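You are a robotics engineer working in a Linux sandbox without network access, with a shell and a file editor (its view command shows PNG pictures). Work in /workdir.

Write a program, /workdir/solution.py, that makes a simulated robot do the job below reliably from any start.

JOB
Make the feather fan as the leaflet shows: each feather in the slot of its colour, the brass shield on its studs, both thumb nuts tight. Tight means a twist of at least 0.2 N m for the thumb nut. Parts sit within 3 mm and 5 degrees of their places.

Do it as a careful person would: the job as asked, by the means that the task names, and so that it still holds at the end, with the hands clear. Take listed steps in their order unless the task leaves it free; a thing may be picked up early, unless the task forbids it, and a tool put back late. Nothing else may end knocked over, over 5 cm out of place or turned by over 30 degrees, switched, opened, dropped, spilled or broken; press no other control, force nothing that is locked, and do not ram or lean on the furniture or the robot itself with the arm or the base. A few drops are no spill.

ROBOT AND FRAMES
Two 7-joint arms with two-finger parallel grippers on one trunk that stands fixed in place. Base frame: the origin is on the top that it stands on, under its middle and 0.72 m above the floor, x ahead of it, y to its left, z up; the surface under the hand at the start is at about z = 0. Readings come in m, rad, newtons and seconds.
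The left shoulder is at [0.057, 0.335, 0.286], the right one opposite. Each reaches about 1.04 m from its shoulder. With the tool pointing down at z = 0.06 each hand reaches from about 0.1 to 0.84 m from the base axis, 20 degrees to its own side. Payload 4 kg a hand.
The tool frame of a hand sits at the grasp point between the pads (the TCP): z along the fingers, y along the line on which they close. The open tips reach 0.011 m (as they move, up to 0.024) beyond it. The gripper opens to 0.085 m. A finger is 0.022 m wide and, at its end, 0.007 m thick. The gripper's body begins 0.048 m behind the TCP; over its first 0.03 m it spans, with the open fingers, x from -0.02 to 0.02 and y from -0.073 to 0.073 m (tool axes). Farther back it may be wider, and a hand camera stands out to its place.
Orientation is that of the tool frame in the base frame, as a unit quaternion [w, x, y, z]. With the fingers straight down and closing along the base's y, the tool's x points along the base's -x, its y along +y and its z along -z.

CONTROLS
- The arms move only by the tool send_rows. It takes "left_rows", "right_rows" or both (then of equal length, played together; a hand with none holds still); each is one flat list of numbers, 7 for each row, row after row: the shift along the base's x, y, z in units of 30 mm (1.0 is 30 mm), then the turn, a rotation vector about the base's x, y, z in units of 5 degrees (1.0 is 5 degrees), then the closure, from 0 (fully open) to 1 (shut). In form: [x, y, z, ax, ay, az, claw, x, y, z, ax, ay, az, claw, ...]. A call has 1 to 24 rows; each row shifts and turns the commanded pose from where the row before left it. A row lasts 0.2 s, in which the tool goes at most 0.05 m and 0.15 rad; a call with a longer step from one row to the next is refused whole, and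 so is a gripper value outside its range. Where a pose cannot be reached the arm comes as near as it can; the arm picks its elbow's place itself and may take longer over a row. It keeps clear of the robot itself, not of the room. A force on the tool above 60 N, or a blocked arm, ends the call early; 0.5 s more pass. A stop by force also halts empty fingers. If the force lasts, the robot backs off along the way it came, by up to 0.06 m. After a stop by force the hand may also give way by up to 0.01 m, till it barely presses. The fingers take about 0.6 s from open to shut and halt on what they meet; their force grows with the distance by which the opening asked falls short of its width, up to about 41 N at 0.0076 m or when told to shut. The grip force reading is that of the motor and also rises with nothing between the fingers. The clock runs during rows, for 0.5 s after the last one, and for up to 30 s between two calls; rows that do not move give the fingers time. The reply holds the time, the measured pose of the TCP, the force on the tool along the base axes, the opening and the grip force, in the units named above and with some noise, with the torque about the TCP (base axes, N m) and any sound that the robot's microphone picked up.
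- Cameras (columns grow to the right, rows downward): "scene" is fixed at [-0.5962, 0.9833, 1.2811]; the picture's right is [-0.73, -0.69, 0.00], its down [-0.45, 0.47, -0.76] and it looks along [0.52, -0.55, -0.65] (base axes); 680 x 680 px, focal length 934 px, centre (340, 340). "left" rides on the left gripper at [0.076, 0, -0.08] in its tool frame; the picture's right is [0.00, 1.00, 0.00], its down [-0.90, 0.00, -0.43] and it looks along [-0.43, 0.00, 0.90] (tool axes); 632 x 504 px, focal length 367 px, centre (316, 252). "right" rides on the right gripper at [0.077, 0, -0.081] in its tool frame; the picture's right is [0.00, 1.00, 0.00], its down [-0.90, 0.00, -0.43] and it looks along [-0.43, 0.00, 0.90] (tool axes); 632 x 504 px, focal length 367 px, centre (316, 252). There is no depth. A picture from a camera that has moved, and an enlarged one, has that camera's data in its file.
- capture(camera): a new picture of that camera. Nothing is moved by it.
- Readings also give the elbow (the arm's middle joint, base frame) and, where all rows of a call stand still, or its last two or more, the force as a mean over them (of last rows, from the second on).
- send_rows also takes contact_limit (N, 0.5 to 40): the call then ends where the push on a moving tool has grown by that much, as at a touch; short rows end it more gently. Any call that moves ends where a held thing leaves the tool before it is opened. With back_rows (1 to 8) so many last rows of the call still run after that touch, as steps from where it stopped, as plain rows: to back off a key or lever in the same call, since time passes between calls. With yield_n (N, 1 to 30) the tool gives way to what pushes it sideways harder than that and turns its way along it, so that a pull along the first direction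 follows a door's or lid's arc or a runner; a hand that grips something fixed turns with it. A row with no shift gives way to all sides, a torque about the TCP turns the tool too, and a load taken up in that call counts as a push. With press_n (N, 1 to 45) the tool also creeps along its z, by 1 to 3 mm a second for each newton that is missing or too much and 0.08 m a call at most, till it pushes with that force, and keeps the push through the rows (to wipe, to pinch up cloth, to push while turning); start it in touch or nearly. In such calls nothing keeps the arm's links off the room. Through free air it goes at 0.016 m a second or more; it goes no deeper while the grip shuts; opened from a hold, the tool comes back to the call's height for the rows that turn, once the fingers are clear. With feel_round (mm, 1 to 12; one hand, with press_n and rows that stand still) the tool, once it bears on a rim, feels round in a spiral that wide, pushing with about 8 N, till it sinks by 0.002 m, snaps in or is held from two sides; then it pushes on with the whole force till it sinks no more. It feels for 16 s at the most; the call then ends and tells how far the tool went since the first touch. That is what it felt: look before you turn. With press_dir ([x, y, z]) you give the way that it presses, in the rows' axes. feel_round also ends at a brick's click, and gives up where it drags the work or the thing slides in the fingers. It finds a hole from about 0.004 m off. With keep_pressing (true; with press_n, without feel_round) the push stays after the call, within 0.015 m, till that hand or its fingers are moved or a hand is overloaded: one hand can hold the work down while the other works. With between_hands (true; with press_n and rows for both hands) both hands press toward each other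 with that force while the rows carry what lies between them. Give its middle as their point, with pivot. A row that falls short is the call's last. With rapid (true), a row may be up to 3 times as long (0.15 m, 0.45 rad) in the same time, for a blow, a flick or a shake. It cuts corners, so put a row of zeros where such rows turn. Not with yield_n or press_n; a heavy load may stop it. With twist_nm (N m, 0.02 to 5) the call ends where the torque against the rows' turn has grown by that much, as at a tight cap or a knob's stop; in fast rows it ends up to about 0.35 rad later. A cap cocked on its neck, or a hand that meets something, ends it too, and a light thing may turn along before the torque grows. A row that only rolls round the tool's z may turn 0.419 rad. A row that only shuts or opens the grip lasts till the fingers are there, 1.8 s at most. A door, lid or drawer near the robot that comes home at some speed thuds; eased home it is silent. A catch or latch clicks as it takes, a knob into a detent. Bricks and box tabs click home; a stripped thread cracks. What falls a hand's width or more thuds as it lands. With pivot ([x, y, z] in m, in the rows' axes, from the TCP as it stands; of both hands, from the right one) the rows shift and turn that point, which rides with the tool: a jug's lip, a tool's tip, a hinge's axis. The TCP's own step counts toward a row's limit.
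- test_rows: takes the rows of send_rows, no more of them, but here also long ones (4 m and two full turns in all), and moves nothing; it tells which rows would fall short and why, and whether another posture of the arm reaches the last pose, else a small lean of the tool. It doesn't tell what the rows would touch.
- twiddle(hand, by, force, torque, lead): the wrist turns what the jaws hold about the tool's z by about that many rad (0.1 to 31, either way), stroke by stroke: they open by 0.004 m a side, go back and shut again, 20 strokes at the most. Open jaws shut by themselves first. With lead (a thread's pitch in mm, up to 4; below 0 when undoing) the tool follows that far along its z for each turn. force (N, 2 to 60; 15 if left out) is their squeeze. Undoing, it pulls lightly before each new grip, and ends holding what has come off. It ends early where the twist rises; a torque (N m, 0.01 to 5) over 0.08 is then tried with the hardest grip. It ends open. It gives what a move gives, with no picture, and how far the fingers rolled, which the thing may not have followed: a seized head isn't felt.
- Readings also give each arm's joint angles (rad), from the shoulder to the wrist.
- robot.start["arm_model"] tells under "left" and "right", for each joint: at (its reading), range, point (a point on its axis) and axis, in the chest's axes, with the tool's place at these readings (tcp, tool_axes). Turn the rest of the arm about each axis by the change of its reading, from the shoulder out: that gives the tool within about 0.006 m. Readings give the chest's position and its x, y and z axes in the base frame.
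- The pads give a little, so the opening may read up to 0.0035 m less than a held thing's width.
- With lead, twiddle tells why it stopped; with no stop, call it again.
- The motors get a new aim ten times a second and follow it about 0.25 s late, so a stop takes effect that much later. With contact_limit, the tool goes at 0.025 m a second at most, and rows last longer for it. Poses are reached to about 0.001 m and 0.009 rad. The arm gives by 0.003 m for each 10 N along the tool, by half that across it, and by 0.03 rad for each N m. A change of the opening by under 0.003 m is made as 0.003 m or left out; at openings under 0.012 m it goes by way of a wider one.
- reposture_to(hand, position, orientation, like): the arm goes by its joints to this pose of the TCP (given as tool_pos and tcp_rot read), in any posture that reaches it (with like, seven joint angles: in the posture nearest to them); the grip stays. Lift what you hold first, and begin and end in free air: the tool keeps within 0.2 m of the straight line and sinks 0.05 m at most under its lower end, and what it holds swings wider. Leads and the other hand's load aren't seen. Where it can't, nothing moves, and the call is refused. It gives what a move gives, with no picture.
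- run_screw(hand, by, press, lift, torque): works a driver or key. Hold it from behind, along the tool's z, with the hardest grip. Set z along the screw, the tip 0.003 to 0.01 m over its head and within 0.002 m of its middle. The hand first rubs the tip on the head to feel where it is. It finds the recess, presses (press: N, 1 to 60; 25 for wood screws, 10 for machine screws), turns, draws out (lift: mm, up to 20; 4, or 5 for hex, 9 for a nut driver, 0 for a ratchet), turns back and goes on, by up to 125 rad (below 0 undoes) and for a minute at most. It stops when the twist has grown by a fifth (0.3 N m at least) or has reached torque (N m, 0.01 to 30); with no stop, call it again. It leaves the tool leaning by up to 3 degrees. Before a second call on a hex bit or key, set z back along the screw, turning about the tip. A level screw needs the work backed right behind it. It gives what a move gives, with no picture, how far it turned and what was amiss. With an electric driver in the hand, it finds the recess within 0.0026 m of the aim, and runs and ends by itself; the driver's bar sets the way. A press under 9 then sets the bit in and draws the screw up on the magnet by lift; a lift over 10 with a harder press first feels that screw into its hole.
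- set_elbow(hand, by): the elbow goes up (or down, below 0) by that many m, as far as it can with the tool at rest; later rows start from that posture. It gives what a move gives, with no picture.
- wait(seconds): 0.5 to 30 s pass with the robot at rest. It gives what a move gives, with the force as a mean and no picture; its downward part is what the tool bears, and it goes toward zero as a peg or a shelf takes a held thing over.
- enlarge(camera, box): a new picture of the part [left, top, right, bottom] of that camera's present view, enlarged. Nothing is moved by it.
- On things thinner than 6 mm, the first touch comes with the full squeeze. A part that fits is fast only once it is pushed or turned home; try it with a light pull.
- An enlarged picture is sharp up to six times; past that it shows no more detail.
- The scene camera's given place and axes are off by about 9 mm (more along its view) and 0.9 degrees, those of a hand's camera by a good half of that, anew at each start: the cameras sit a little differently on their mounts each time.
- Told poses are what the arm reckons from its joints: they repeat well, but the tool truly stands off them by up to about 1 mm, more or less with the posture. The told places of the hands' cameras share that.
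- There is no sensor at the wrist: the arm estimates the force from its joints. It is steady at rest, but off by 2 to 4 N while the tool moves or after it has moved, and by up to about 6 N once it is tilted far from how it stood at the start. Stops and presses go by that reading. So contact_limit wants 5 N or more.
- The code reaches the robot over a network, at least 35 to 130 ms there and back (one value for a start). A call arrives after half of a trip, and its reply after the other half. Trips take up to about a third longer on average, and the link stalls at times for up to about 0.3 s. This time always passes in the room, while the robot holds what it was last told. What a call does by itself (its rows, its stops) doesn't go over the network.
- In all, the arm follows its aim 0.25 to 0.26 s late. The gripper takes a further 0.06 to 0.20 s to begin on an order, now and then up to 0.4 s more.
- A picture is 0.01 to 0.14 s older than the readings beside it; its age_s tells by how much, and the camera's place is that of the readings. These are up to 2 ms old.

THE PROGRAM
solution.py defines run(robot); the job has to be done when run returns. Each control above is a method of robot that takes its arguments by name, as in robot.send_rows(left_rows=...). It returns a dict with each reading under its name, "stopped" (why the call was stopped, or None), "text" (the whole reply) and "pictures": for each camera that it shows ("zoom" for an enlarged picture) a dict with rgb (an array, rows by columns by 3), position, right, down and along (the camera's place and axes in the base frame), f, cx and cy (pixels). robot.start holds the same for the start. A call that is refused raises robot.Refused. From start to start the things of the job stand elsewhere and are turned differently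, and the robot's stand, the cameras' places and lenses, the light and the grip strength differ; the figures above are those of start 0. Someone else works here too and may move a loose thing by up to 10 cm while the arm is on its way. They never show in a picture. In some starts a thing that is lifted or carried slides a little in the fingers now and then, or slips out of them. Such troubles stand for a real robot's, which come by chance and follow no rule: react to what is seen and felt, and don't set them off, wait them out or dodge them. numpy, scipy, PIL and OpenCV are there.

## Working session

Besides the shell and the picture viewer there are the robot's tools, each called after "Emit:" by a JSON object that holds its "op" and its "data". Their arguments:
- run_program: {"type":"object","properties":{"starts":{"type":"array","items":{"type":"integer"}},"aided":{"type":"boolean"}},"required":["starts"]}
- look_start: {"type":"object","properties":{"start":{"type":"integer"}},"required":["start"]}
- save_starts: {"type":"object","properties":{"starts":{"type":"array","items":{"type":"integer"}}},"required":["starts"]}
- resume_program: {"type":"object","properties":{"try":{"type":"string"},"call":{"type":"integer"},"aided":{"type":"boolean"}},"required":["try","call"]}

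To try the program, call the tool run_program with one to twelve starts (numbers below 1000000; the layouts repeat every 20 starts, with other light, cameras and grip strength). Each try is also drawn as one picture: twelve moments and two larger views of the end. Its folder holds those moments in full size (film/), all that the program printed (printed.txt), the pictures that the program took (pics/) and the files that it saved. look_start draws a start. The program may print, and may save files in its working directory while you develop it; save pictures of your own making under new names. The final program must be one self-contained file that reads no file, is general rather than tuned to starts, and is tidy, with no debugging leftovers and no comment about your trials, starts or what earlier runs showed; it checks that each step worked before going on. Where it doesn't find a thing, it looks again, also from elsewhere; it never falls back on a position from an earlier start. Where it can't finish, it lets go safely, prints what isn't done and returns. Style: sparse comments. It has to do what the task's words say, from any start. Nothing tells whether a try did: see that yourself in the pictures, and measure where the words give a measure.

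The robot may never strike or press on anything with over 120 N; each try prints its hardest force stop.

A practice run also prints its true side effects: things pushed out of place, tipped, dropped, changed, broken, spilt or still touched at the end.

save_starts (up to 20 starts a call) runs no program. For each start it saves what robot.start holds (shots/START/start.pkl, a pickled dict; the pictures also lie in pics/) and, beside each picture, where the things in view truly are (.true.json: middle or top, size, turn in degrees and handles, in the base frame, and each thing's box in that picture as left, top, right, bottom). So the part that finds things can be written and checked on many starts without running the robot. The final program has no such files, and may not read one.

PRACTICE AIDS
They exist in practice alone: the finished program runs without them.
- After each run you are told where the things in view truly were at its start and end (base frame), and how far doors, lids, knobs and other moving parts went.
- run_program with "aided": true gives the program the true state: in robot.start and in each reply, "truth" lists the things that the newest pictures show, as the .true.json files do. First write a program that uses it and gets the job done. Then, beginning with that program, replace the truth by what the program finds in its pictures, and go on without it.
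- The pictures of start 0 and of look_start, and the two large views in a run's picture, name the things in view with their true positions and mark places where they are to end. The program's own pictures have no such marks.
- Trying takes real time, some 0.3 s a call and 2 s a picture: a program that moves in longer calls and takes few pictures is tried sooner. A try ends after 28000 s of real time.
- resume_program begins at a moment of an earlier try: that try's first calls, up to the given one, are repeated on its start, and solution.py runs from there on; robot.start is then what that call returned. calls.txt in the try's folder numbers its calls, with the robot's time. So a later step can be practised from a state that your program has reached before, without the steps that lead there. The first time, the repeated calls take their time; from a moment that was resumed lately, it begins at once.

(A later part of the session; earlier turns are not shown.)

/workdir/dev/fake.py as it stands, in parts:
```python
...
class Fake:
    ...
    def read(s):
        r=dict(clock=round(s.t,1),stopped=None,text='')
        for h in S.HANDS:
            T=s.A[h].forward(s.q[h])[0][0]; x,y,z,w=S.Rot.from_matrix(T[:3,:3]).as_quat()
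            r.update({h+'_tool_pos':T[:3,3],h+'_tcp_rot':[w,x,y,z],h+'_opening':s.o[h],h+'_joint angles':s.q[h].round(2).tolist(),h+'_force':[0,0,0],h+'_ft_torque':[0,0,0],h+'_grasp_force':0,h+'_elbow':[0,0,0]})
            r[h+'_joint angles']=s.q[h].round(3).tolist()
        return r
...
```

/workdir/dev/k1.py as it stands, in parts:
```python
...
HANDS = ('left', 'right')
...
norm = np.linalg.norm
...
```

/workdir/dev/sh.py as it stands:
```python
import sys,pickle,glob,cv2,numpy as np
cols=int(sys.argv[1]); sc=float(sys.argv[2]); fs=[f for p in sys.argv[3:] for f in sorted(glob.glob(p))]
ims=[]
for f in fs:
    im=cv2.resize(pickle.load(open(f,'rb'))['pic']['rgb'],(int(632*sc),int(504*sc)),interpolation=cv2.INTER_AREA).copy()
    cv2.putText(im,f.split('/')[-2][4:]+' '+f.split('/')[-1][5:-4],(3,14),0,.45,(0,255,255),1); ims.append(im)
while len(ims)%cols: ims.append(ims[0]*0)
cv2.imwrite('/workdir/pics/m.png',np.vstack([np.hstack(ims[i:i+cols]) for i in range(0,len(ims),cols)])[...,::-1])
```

View /workdir/pics/m.png

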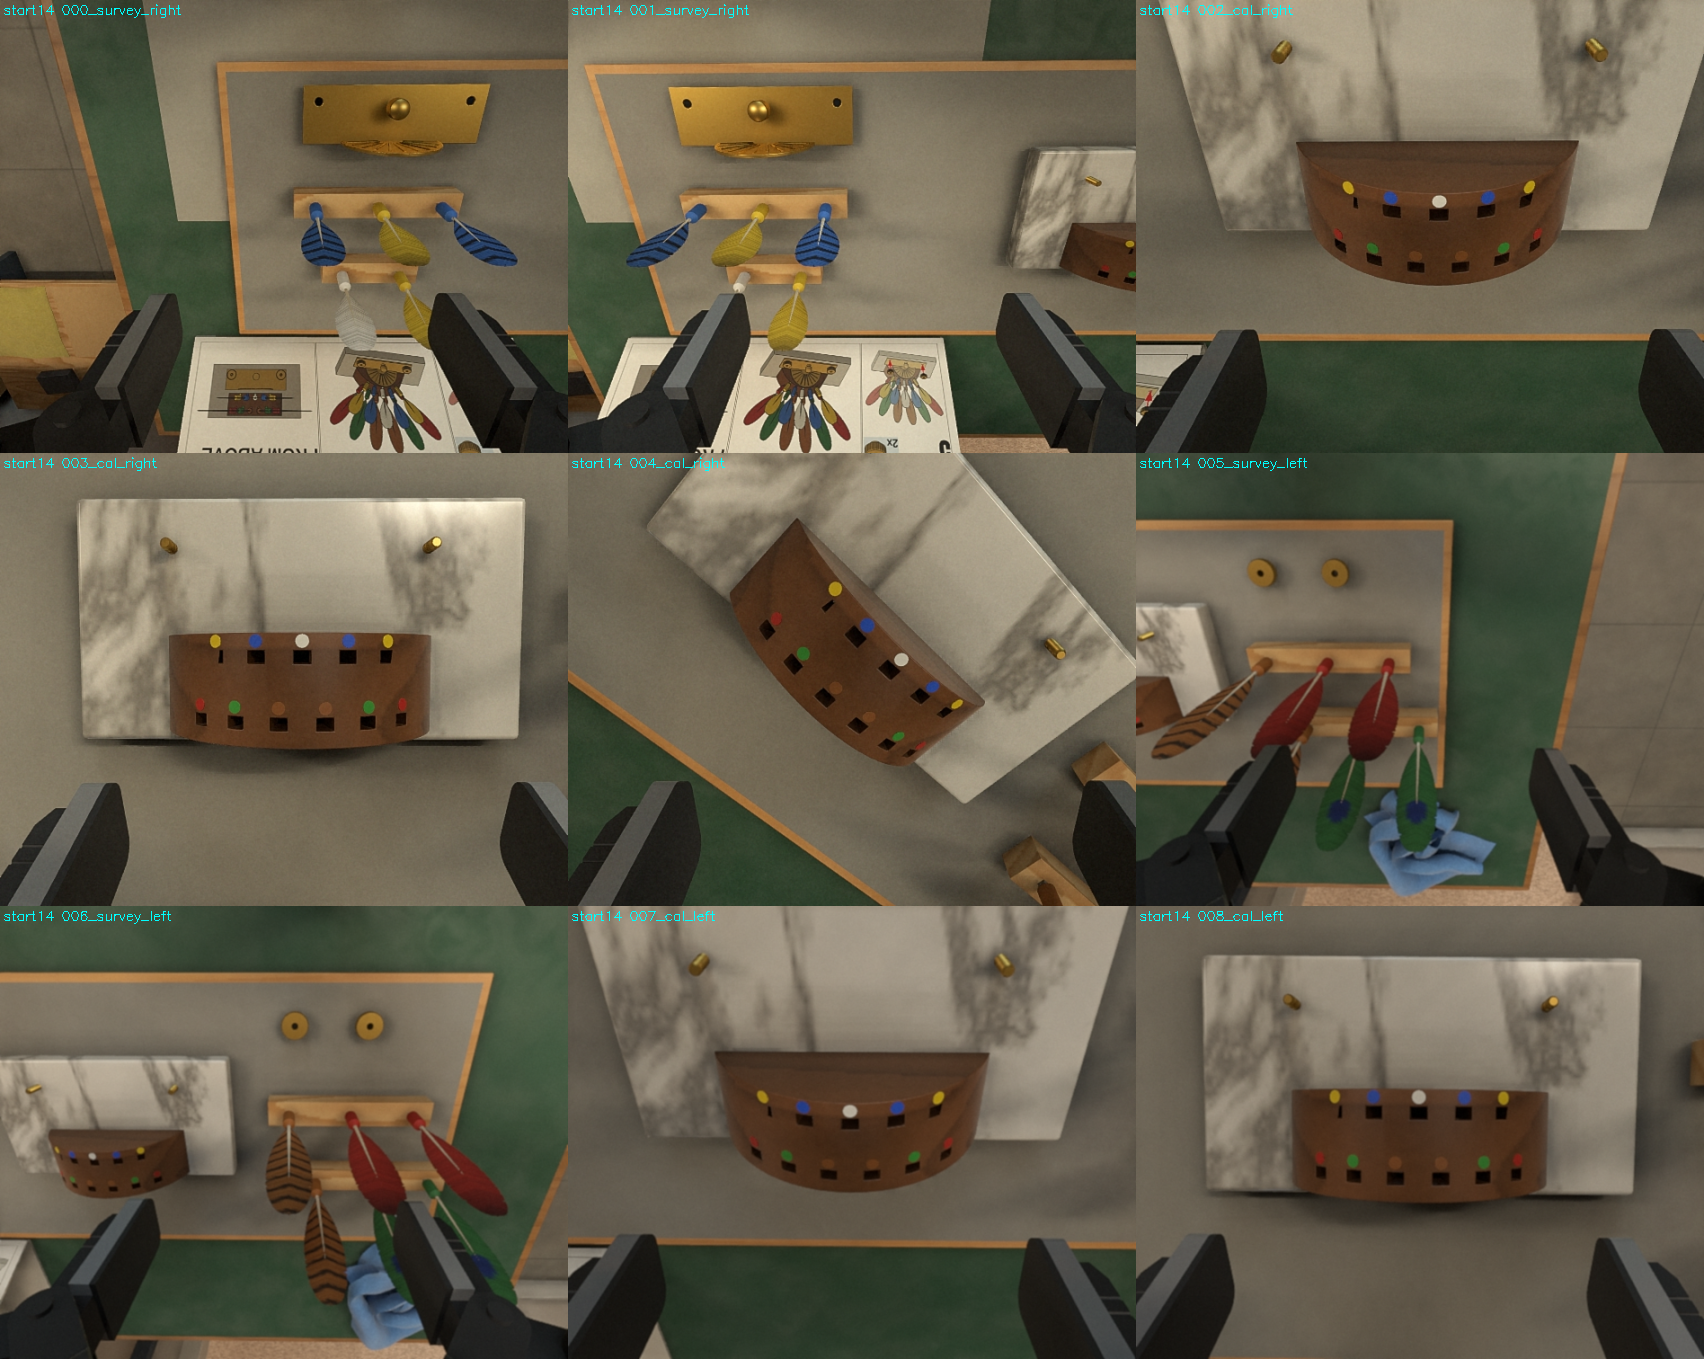

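```bash
cd /workdir/dev; python sh.py 6 0.5 '../runs/016_start14/shot_01[1-9]*' '../runs/016_start14/shot_0[23]*' '../runs/016_start14/shot_04[0-6]*'
```

```text
(no output)
```

View /workdir/pics/m.png

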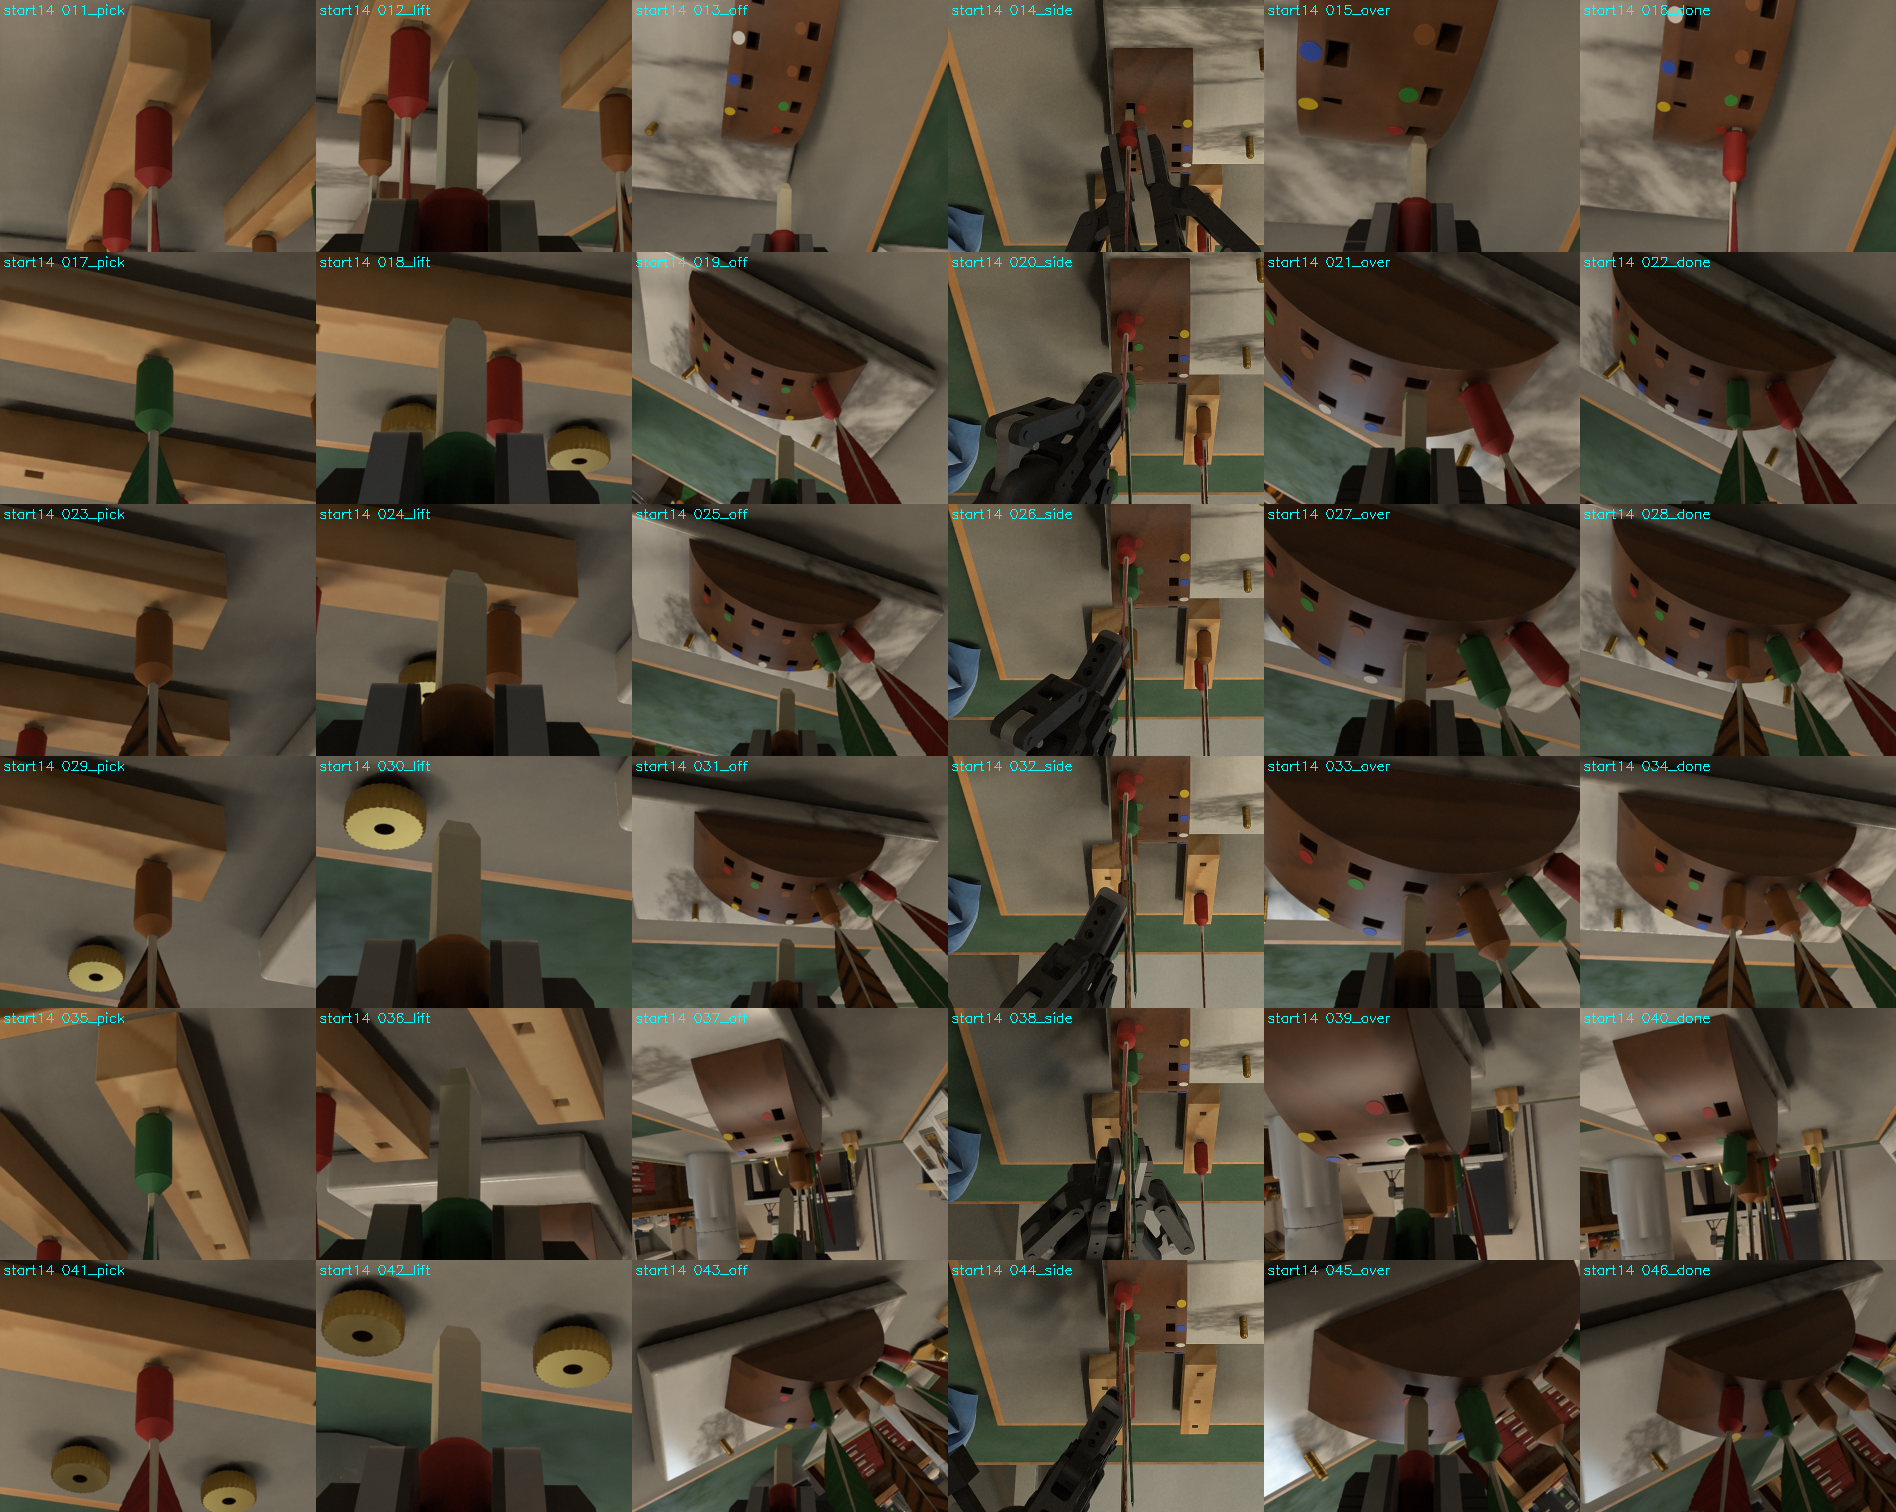

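```bash
cd /workdir/dev; python sh.py 5 0.6 '../runs/016_start14/shot_10[2-9]*' '../runs/016_start14/shot_11[0-8]*' '../runs/016_start14/shot_13[01]*' '../runs/016_start14/shot_133*'; grep -E 'stroke (2[6-9]|3)|still|hard|tight|free|  open' ../runs/016_start14/printed.txt | tail -32 | sed -E 's/p \[[^]]*\] err \[[^]]*\]//; s/ +/ /g' | cut -c1-170
```

```text
 still t 1114.3 p [0.2691 0.1546 0.0623] F [-0.2, 0.0, 0.2] M [-0.27, 0.04, 0.48] open 0.0253 20.7 
 stroke 26 t 1227.8 [-0.2 0.6 0. ] F [-1.6, -0.2, 0.8] M [-0.51, -0.04, 0.5] open 0.0248 19.1 stopped in row 11 (right hand): the torque grew by the amount asked; t
 still t 1229.0 p [0.2696 0.1541 0.0623] F [-0.6, -0.2, 0.8] M [-0.46, -0.02, 0.51] open 0.0248 19.0 
 stroke 27 t 1235.1 [ 0. 0.3 -0.1] F [0.5, -1.0, 1.7] M [-0.22, -0.21, 0.28] open 0.0248 19.7 
 stroke 28 t 1241.1 [-0.2 0.1 0.6] F [1.2, -0.5, 1.0] M [-0.31, 0.22, 0.45] open 0.0253 20.3 
 stroke 29 t 1247.8 [-0.3 0.3 -0.1] F [-0.6, 0.0, 0.6] M [-0.5, -0.26, 0.55] open 0.0253 16.8 
 stroke 30 t 1252.1 [-1.2 0.5 74.8] F [-1.5, 0.3, 0.2] M [-0.36, -0.14, 0.25] open 0.0248 20.9 stopped in row 3 (right hand): the torque grew by the amount asked; th
 still t 1253.3 p [0.2691 0.1506 0.0624] F [-1.4, 0.0, 0.4] M [-0.42, -0.08, 0.28] open 0.0248 20.9 
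 stroke 31 t 1259.7 [-0.6 0.4 24.7] F [-0.6, -0.7, 1.6] M [-0.2, 0.14, 0.41] open 0.026 21.0 stopped in row 9 (right hand): the torque grew by the amount asked; th
 still t 1260.9 p [0.2681 0.1534 0.0625] F [-0.1, -0.3, 1.4] M [-0.28, 0.15, 0.4] open 0.026 20.2 
 stroke 32 t 1264.8 [-1.6 1. 73.2] F [0.5, -1.4, 0.7] M [-0.18, 0.36, 0.54] open 0.0248 15.3 stopped in row 4 (right hand): the torque grew by the amount asked; th
 still t 1266.0 p [0.2691 0.1509 0.063 ] F [0.6, -1.0, 1.0] M [-0.09, 0.37, 0.52] open 0.0248 20.9 
 stroke 33 t 1271.7 [-0.3 -0. 23.6] F [0.1, -1.1, 0.9] M [-0.2, -0.11, 0.15] open 0.026 20.8 stopped in row 9 (right hand): the torque grew by the amount asked; th
 still t 1272.9 p [0.2684 0.1532 0.0625] F [0.6, -1.3, 1.3] M [-0.3, -0.08, 0.23] open 0.026 20.5 
 stroke 34 t 1279.2 [-0.4 -0.1 0.3] F [-1.1, -2.0, 1.3] M [-0.46, 0.08, 0.64] open 0.0248 18.2 
 stroke 35 t 1284.5 [-0.9 0.2 36.7] F [-1.4, -0.3, 1.3] M [-0.41, -0.15, 0.15] open 0.0248 17.9 stopped in row 7 (right hand): the torque grew by the amount asked; th
 still t 1285.7 p [0.2685 0.1525 0.0627] F [-2.0, 0.1, 1.6] M [-0.47, -0.1, 0.16] open 0.0248 18.3 
 stroke 36 t 1292.5 [-0.4 0.6 0.4] F [-2.7, -2.2, 1.3] M [-0.4, -0.21, 0.47] open 0.0248 21.0 
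 stroke 37 t 1299.5 [-0.2 0.4 0.1] F [-1.4, -1.5, 2.1] M [-0.51, -0.08, 0.3] open 0.0248 20.2 
 stroke 38 t 1305.9 [-0.2 0.3 0.2] F [-0.6, -2.3, 2.0] M [-0.28, 0.06, 0.39] open 0.0248 17.7 
 stroke 39 t 1310.0 [-1. 0.7 70.8] F [1.9, 0.7, 0.8] M [-0.54, 0.07, 0.12] open 0.0248 18.0 stopped in row 4 (right hand): the torque grew by the amount asked; th
 still t 1311.2 p [0.2696 0.1511 0.0627] F [0.5, 0.2, 0.9] M [-0.68, 0.06, 0.14] open 0.0248 17.8 
 still t 1330.2 p [0.2687 0.1534 0.0628] F [1.4, -0.4, 1.2] M [-0.42, 0.08, 0.1] open 0.026 21.5 
 still t 1335.2 p [0.2687 0.1511 0.0625] F [1.5, 0.0, 0.4] M [-0.24, -0.12, 0.25] open 0.0253 18.8 
 hard t 1346.2 p [0.2692 0.1505 0.0628] F [-0.3, -0.9, -0.1] M [-0.36, -0.04, 0.23] open 0.0255 44.2 
 tight t 1349.4 [ 0.3 0.1 -10.8] F [0.6, 0.8, 0.2] M [-0.39, 0.18, 0.28] open 0.0248 44.1 stopped in row 13 (right hand): the torque grew by the amount asked; t
 still t 1350.6 p [0.2681 0.1505 0.0626] F [1.6, 0.5, 0.4] M [-0.52, 0.29, 0.23] open 0.0248 43.3 
 free t 1352.9 p [0.2681 0.1505 0.0626] F [1.4, 0.3, 0.2] M [-0.45, 0.23, 0.26] open 0.0335 0.0 
 hard t 1356.3 p [0.2692 0.1506 0.0632] F [0.5, 0.1, 1.4] M [-0.34, 0.18, 0.18] open 0.0255 43.3 
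 tight t 1360.1 [ 0.4 -0.2 -8.9] F [-0.2, -0.1, 0.1] M [-0.16, 0.14, 0.43] open 0.0248 43.6 stopped in row 10 (right hand): the torque grew by the amount asked; t
 still t 1361.4 p [0.2685 0.1504 0.0629] F [0.5, 0.1, 0.3] M [-0.44, 0.11, 0.43] open 0.0248 43.3 
 free t 1363.6 p [0.2685 0.1504 0.0629] F [0.5, 0.2, -0.1] M [-0.35, 0.06, 0.56] open 0.0335 0.0 
```

View /workdir/pics/m.png

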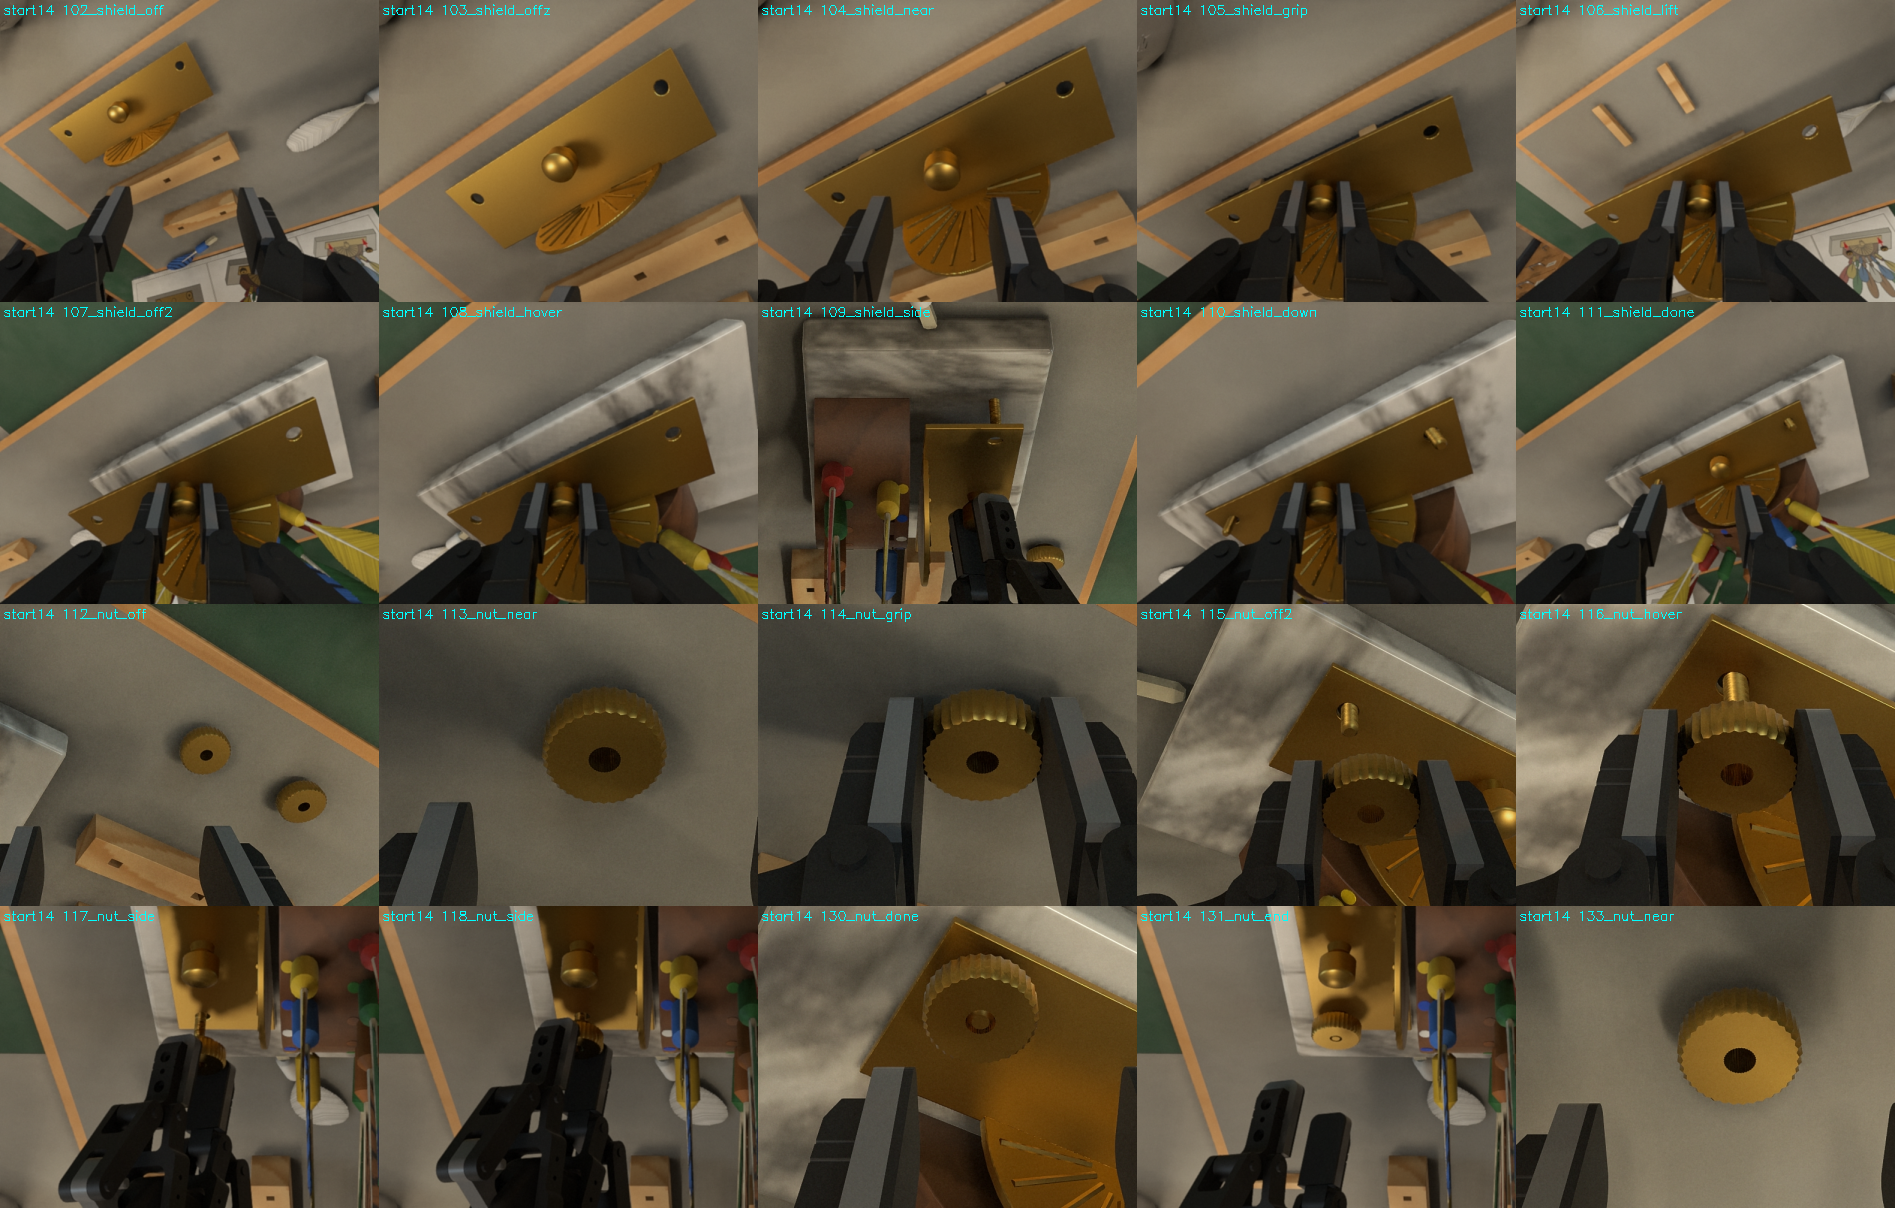

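```bash
cd /workdir/dev; python sh.py 4 0.75 '../runs/017_start*/shot_016_lying.pkl' '../runs/017_start[45]/shot_017*'; cd ..; for s in $(grep -l FAILED runs/016_*/printed.txt); do echo $s; tail -22 $s | grep -E '^##|lift|over| in ' | sed -E 's/p \[[^]]*\]//; s/M \[[^]]*\]//; s/ +/ /g' | cut -c1-150; done
```

```text
runs/016_start1/printed.txt
 over d=[ 2.6 3.5 -3.4] yaw -90.0 tilt 35 0.0116
 in 0 0 u=2.2 t 313.8 err [0.4 1.2121 1.9158] [-0.2 -0. 0. ] F [-2.9, 0.8, 4.9] open 0.0116 42.8 
## blue [ 0.3 -0.235] -> [0.38 0.357] left (195, 30) real 501
 lift d=[-0.7 -1.2 -0.7] yaw -91.0 tilt 1 0.0116
 over d=[-1.9 -1.5 -2.5] yaw -90.0 tilt 4 0.0116
 in 0 0 u=22.3 t 357.1 err [ 0.3 -0.1 22.2] [ 0. 0.3 -0.3] F [0.2, 0.6, 1.2] open 0.0116 43.3 stopped in row 6 (left hand): the force on the tool chan
 in -2 0 u=13.0 t 362.4 err [ 0.5 0.4 12.8] [-0.2 0.6 -0.2] F [1.3, 0.4, 0.9] open 0.0116 43.0 stopped in row 4 (left hand): the force on the tool cha
 in 2 0 u=22.9 t 365.6 err [ 0.7 0. 22.8] [-0. 0.2 -0. ] F [1.6, 0.1, 0.2] open 0.0116 42.7 stopped in row 5 (left hand): the force on the tool change
 in 0 2 u=22.6 t 369.0 err [-1.1 -0.1 22.5] [ 0.1 0.3 -0. ] F [0.4, 1.4, -0.6] open 0.0116 42.7 stopped in row 5 (left hand): the force on the tool ch
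 in 0 -2 u=22.6 t 372.5 err [ 0.3 0.2 22.5] [ 0.1 0.3 -0. ] F [1.9, 0.9, -0.2] open 0.0116 43.0 stopped in row 6 (left hand): the force on the tool ch
 in -4 0 u=14.5 t 377.6 err [ 0.7 0.2 14.4] [-0. 0.4 0.1] F [1.3, 0.4, 0.9] open 0.0116 43.2 stopped in row 3 (left hand): the force on the tool chang
 in 4 0 u=22.6 t 381.1 err [ 0.5 -0.4 22.6] [ 0.3 -0.1 0.2] F [1.7, 0.8, 0.5] open 0.0116 43.3 stopped in row 5 (left hand): the force on the tool cha
runs/016_start4/printed.txt
 over d=[ 0.2 -0.1 -0.8] yaw -90.0 tilt 25 0.0115
 in 0 0 u=-1.0 t 129.0 err [-0.2 0.0772 -1.0441] [ 0. -0. -0.] F [1.7, -0.4, -0.1] open 0.0115 21.8 
## brown [0.38 0.295] -> -8 left (195, 30) real 201
 lift d=[-1.9 -1.5 -0.5] yaw -90.0 tilt 2 0.0115
 over d=[-5.1 -2.4 -1.3] yaw -90.0 tilt 10 0.0115
 in 0 0 u=21.5 t 150.6 err [-0.4 -2.9097 21.3888] [ 0.1 -0.3 0. ] F [0.1, 0.8, -0.3] open 0.0115 21.6 stopped in row 8 (left hand): the force on the t
 in -2 0 u=4.9 t 156.1 err [ 0.8 -1.0097 4.7888] [ 0.1 -0. 0. ] F [1.8, 1.0, 0.6] open 0.0115 22.1 stopped in row 6 (left hand): the force on the tool
 in 2 0 u=21.8 t 159.9 err [-0.3 -2.6097 21.6888] [ 0.1 -0. 0. ] F [-0.1, 0.3, -0.7] open 0.0115 21.6 stopped in row 7 (left hand): the force on the t
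 in 0 2 u=21.5 t 163.4 err [-0.2 -3.2902 21.2105] [ 0.1 -0. 0.2] F [-0.5, -0.5, 1.2] open 0.0115 21.8 stopped in row 7 (left hand): the force on the t
 in 0 -2 u=21.8 t 166.7 err [ 0.5 -3.0292 21.5672] [ 0. -0. 0.1] F [0.8, 0.4, 1.4] open 0.0115 20.8 stopped in row 6 (left hand): the force on the too
 in -4 0 u=10.4 t 172.0 err [ 0.3 -1.7097 10.1888] [-0.1 0.2 0.1] F [2.0, -0.4, 0.8] open 0.0115 21.6 stopped in row 5 (left hand): the force on the t
 in 4 0 u=21.2 t 175.5 err [ 0.4 -3.1097 20.9888] [0. 0.1 0.1] F [0.0, 0.3, 0.6] open 0.0115 21.2 stopped in row 6 (left hand): the force on the tool 
runs/016_start5/printed.txt
## red [0.3 0.389] -> -40 left (-75, 42) real 68
 lift d=[ -0.3 1. -22.6] yaw -77.0 tilt 2 0.0029
 over d=[ 0.4 -0.6 -25.4] yaw -71.0 tilt 40 0.0023
 in 0 0 u=22.0 t 99.6 err [ -0.1 -14.5082 16.3992] [-0.4 -0.2 -0. ] F [0.2, -1.5, 0.7] open 0.0023 38.2 stopped in row 7 (left hand): the force on the
 in -2 0 u=21.8 t 103.5 err [ 0.4 -14.2082 16.2992] [-0.4 -0.2 -0. ] F [1.2, -0.2, -0.7] open 0.0023 37.9 stopped in row 8 (left hand): the force on t
 in 2 0 u=22.0 t 107.8 err [ 0. -13.9082 16.7992] [-0.6 -0. -0.1] F [0.8, -1.5, -0.2] open 0.0023 37.7 stopped in row 8 (left hand): the force on the 
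 in 0 2 u=22.3 t 111.7 err [ 0.4 -14.6403 16.6136] [-0.5 -0. -0.2] F [1.8, -0.1, 0.5] open 0.0023 38.1 stopped in row 7 (left hand): the force on the 
 in 0 -2 u=20.9 t 115.9 err [ 0.1 -14.0761 15.3848] [-0.2 -0.2 0.1] F [2.1, -0.7, 1.1] open 0.0023 37.9 stopped in row 8 (left hand): the force on the
 in -4 0 u=22.0 t 119.8 err [ 0.2 -14.2082 16.5992] [-0.4 -0.2 -0.2] F [2.0, -1.8, -0.3] open 0.0023 37.7 stopped in row 8 (left hand): the force on t
 in 4 0 u=21.1 t 123.9 err [ 0.3 -14.2082 15.3992] [-0.6 -0.3 -0.1] F [1.3, -3.3, 0.4] open 0.0023 37.9 stopped in row 7 (left hand): the force on the
runs/016_start8/printed.txt
 over d=[-1.2 0.8 -0.6] yaw -90.0 tilt 24 0.0116
 in 0 0 u=-1.3 t 132.2 err [ 0.3 0.307 -1.3141] [ 0. -0. -0.1] F [0.9, -1.7, 0.1] open 0.0116 26.0 
## brown [0.38 0.295] -> -8 left (195, 30) real 200
 lift d=[-0. -0.7 -0.1] yaw -90.0 tilt 0 0.0116
 over d=[-3.7 -1.4 -1.4] yaw -89.0 tilt 10 0.0116
 in 0 0 u=21.5 t 153.9 err [ 0.5 -3.0789 21.249 ] [-0. 0. -0.1] F [0.7, -1.9, 0.9] open 0.0116 25.3 stopped in row 7 (left hand): the force on the too
 in -2 0 u=2.7 t 159.5 err [ 0.8 -0.1789 2.549 ] [-0.1 0.4 0.1] F [-0.3, -3.3, 5.7] open 0.0116 25.5 
 in 2 0 u=21.5 t 163.3 err [ 0.3 -3.1789 21.249 ] [0. 0.1 0.1] F [0.1, -0.5, 1.0] open 0.0116 25.7 stopped in row 6 (left hand): the force on the tool
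 in 0 2 u=21.2 t 166.8 err [ 0.3 -3.0595 20.9707] [0. 0.1 0.1] F [1.4, -0.3, 1.5] open 0.0116 25.4 stopped in row 7 (left hand): the force on the tool
 in 0 -2 u=21.2 t 170.5 err [-0.3 -3.2984 21.0274] [ 0.1 -0. -0.5] F [0.9, 0.4, 1.1] open 0.0116 25.4 stopped in row 7 (left hand): the force on the t
 in -4 0 u=10.7 t 175.8 err [ 0. -1.7789 10.449 ] [0.1 0.3 0.1] F [2.1, -1.3, 0.7] open 0.0116 25.5 stopped in row 5 (left hand): the force on the too
 in 4 0 u=21.0 t 179.4 err [ 0.3 -3.5789 20.749 ] [-0.1 -0.1 0.1] F [-0.2, -1.1, 1.6] open 0.0116 26.3 stopped in row 7 (left hand): the force on the 
runs/016_start9/printed.txt
## red [0.3 0.389] -> -40 left (-75, 42) real 74
 lift d=[-0.4 -0.5 -0.1] yaw -90.0 tilt 0 0.0115
 over d=[ 1.1 -6.2 -3.7] yaw -88.0 tilt 47 0.0115
 in 0 0 u=23.4 t 97.0 err [ 0.7 -15.3363 17.6258] [ 0.1 -0.2 -0. ] F [-1.5, -1.8, 2.8] open 0.0115 23.9 stopped in row 5 (left hand): the force on the
 in -2 0 u=23.7 t 100.2 err [ 0.4 -14.9363 18.4258] [ 0.1 0.2 -0. ] F [0.9, -1.6, 1.0] open 0.0115 23.3 stopped in row 5 (left hand): the force on the
 in 2 0 u=23.4 t 103.6 err [ 0.2 -15.0363 17.9258] [ 0. -0.1 0.4] F [0.9, -1.8, 1.3] open 0.0115 23.5 stopped in row 6 (left hand): the force on the t
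 in 0 2 u=23.5 t 106.7 err [ -0.4 -14.8684 18.1402] [-0. -0. -0.1] F [-0.4, -2.9, 0.1] open 0.0115 23.4 stopped in row 5 (left hand): the force on the
 in 0 -2 u=23.2 t 110.1 err [ -0.2 -14.9042 17.6113] [-0.3 -0.1 0.3] F [0.2, -1.6, 1.5] open 0.0115 23.8 stopped in row 6 (left hand): the force on th
 in -4 0 u=23.6 t 113.5 err [ 0.3 -15.3363 17.8258] [-0.2 -0. 0.2] F [-1.2, -2.6, 1.1] open 0.0115 23.8 stopped in row 7 (left hand): the force on the
 in 4 0 u=23.4 t 116.9 err [ -0.4 -14.4363 18.2258] [-0.5 -0.2 -0.3] F [0.5, -1.7, 0.7] open 0.0115 23.9 stopped in row 6 (left hand): the force on th
```

View /workdir/pics/m.png

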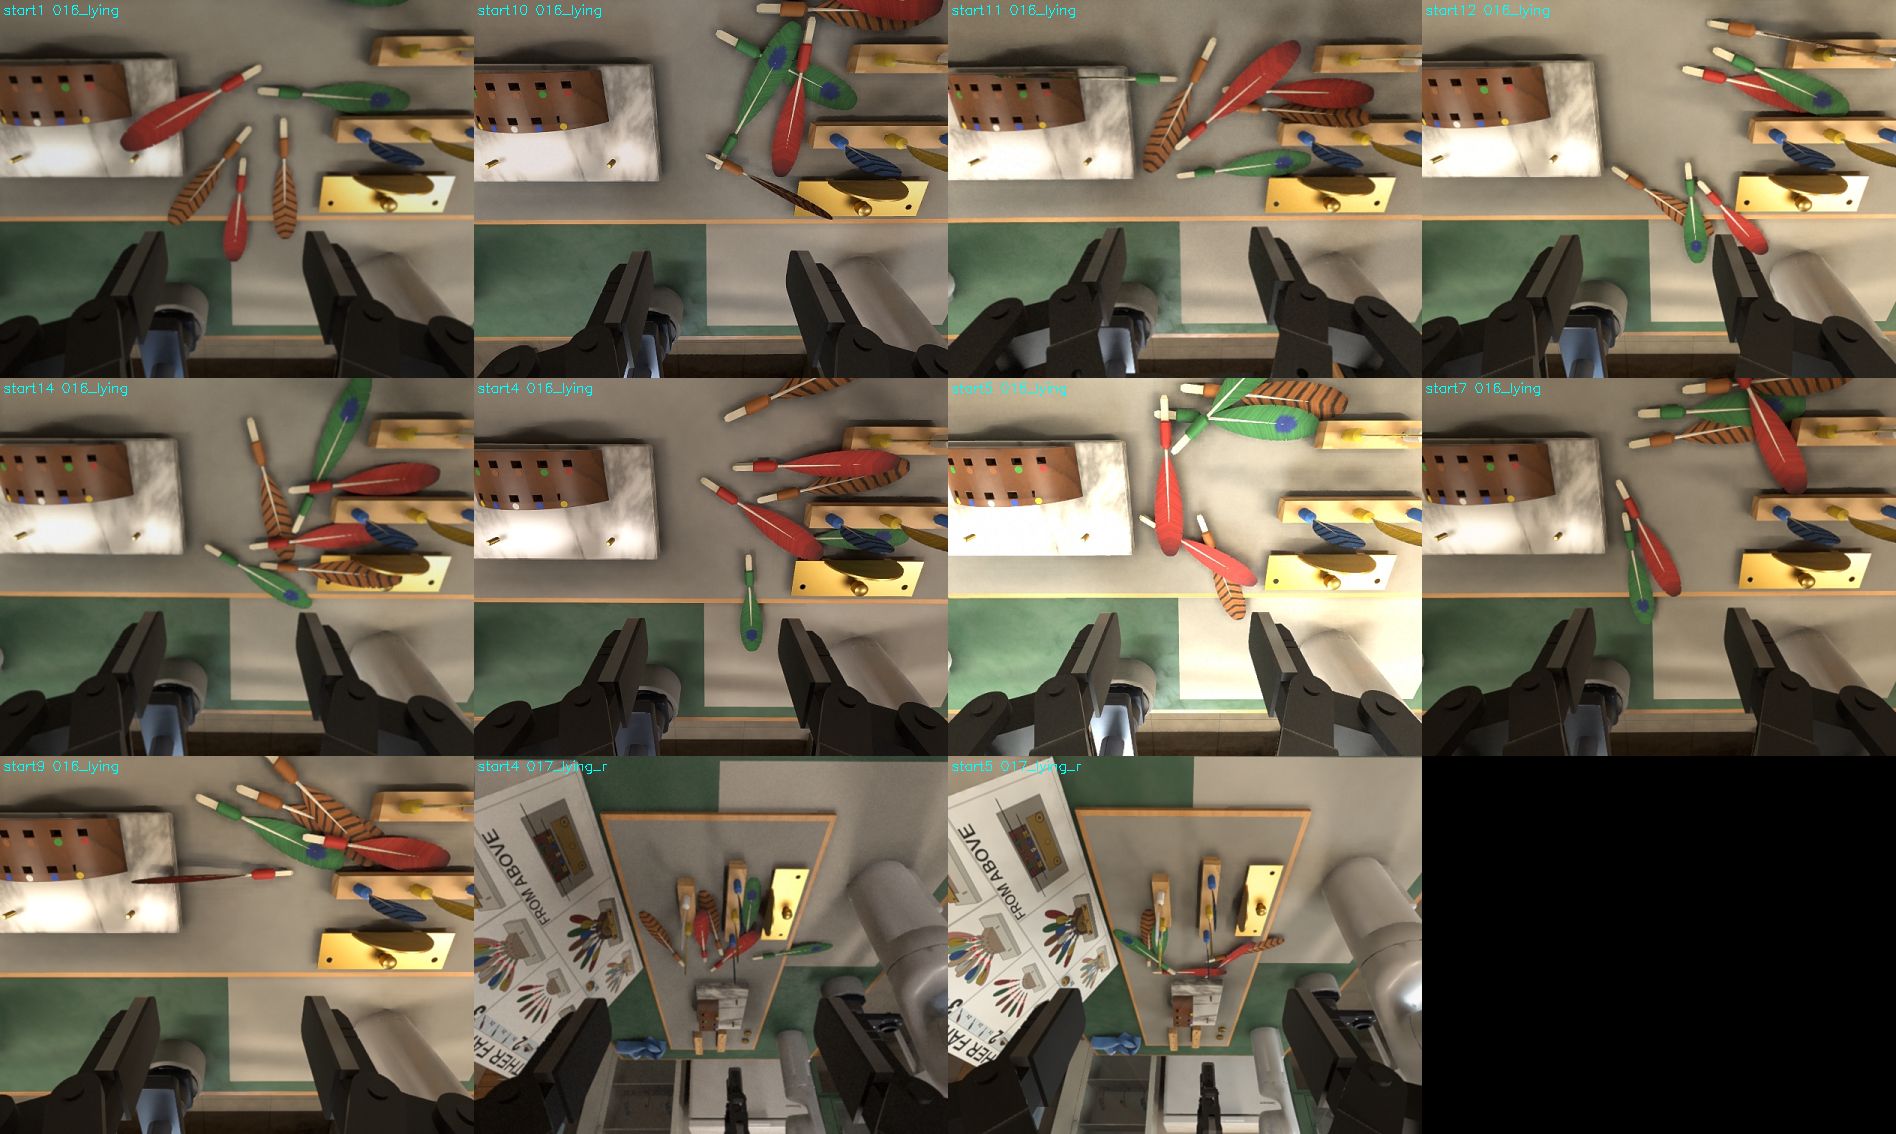

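```bash
cd /workdir
cd dev; cat > d0.py <<'E'
import os; os.environ['OMP_NUM_THREADS']='1';os.environ['OPENBLAS_NUM_THREADS']='1'
import pickle,glob,sys,time
def use(*fs):
    for f in fs: exec(compile(open('/workdir/dev/'+f).read(),f,'exec'),globals())
use('k1.py','w1.py')
np.set_printoptions(precision=3,suppress=True,linewidth=200)
def load(f): return pickle.load(open(f,'rb'))
def files(p): return sorted(glob.glob('/workdir/runs/'+p))
def montage(ims,cols,sc=1):
    ims=[cv2.resize(i,(int(632*sc),int(504*sc)),interpolation=cv2.INTER_AREA) for i in ims]
    while len(ims)%cols: ims.append(ims[0]*0)
    cv2.imwrite('/workdir/pics/m.png',np.vstack([np.hstack(ims[i:i+cols]) for i in range(0,len(ims),cols)])[...,::-1])
E
cat > c1.py <<'E'
from d0 import *
from collections import defaultdict
D=defaultdict(list)
def grey(rgb):
    p=rgb[::4,::4].reshape(-1,3).astype(float); p=p[(p.min(1)>40)&(p.max(1)<250)]
    c=np.log(p)-np.log(p).mean(1,keepdims=True); m=np.array([.06,0,-.06])
    for r in (.2,.12,.08,.06,.06): m=c[norm(c-m,axis=1)<r].mean(0)
    return np.exp(m)
for d in files('016_*'):
  for h in HANDS:
    fs=sorted(glob.glob(d+'/shot_*survey_'+h+'.pkl'))
    if not fs: continue
    gs=[grey(load(f)['pic']['rgb']) for f in sorted(glob.glob(d+'/shot_*_'+h+'.pkl'))]; g=np.median(gs[:2],0)
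    p=load(fs[0])['pic']; print(d[-7:],h,g,np.std(gs,0),p['f'],p['rgb'].shape,int(np.median(p['rgb'])),'noise %.1f'%np.median(abs(cv2.Laplacian(p['rgb'][...,1].astype(float),-1))))
    for f in sorted(glob.glob(d+'/shot_*_pick.pkl')):
        s=load(f)
        if s['cam']!=h: continue
        im=s['pic']['rgb']; D[s['info']['colour']].append(np.median(im[290:340,300:332].reshape(-1,3),0)/g)
for k,v in D.items():
    v=np.array(v,np.float32); hsv=cv2.cvtColor(v[None]/255,cv2.COLOR_RGB2HSV)[0]; hsv[:,0]=(hsv[:,0]+60)%360-60
    print(k,len(v),np.percentile(hsv,[10,50,90],axis=0).T.round(2).tolist())
E
python c1.py
```

```text
_start1 left [1.104 1.022 0.886] [0.006 0.001 0.006] 367.1 (504, 632, 3) 64 noise 2.0
_start1 right [1.108 1.023 0.883] [0.004 0.001 0.004] 367.1 (504, 632, 3) 102 noise 6.0
start10 right [1.089 1.01  0.908] [0.002 0.    0.002] 367.1 (504, 632, 3) 108 noise 2.0
start11 right [1.136 1.027 0.857] [0.009 0.002 0.009] 367.1 (504, 632, 3) 115 noise 3.0
start12 right [1.104 1.04  0.871] [0.004 0.002 0.005] 367.1 (504, 632, 3) 100 noise 2.0
start13 left [1.11  1.024 0.88 ] [0.006 0.001 0.006] 367.1 (504, 632, 3) 72 noise 4.0
start13 right [1.091 1.039 0.883] [0.003 0.001 0.004] 367.1 (504, 632, 3) 92 noise 2.0
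start14 left [1.121 1.025 0.871] [0.007 0.001 0.006] 367.1 (504, 632, 3) 74 noise 3.0
start14 right [1.135 1.039 0.849] [0.008 0.002 0.008] 367.1 (504, 632, 3) 86 noise 5.0
start15 right [1.084 1.033 0.893] [0.007 0.002 0.007] 367.1 (504, 632, 3) 125 noise 4.0
_start4 left [1.127 1.009 0.879] [0.007 0.001 0.006] 367.1 (504, 632, 3) 66 noise 2.0
_start4 right [1.094 1.01  0.906] [0.003 0.001 0.003] 367.1 (504, 632, 3) 93 noise 5.0
_start5 left [1.108 1.029 0.877] [0.005 0.002 0.005] 367.1 (504, 632, 3) 98 noise 4.0
_start5 right [1.112 1.023 0.879] [0.006 0.002 0.006] 367.1 (504, 632, 3) 103 noise 2.0
_start7 right [1.093 1.027 0.891] [0.004 0.001 0.004] 367.1 (504, 632, 3) 106 noise 5.0
_start8 left [1.128 1.015 0.874] [0.009 0.001 0.008] 367.1 (504, 632, 3) 70 noise 4.0
_start8 right [1.146 1.02  0.856] [0.008 0.002 0.007] 367.1 (504, 632, 3) 100 noise 4.0
_start9 left [1.147 1.024 0.852] [0.007 0.001 0.006] 367.1 (504, 632, 3) 69 noise 2.0
_start9 right [1.091 1.013 0.905] [0.006 0.001 0.006] 367.1 (504, 632, 3) 95 noise 3.0
red 10 [[3.29, 4.85, 5.7], [0.71, 0.77, 0.8], [0.24, 0.28, 0.4]]
green 8 [[119.35, 125.29, 133.24], [0.45, 0.49, 0.51], [0.16, 0.19, 0.29]]
brown 8 [[26.38, 27.11, 27.97], [0.65, 0.7, 0.75], [0.19, 0.27, 0.3]]
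yellow 8 [[47.02, 48.24, 134.65], [0.27, 0.75, 0.78], [0.24, 0.43, 0.51]]
blue 8 [[1.1, 219.1, 219.74], [0.02, 0.66, 0.68], [0.35, 0.39, 0.43]]
white 4 [[40.32, 131.64, 223.97], [0.02, 0.06, 0.11], [0.35, 0.54, 0.71]]
```

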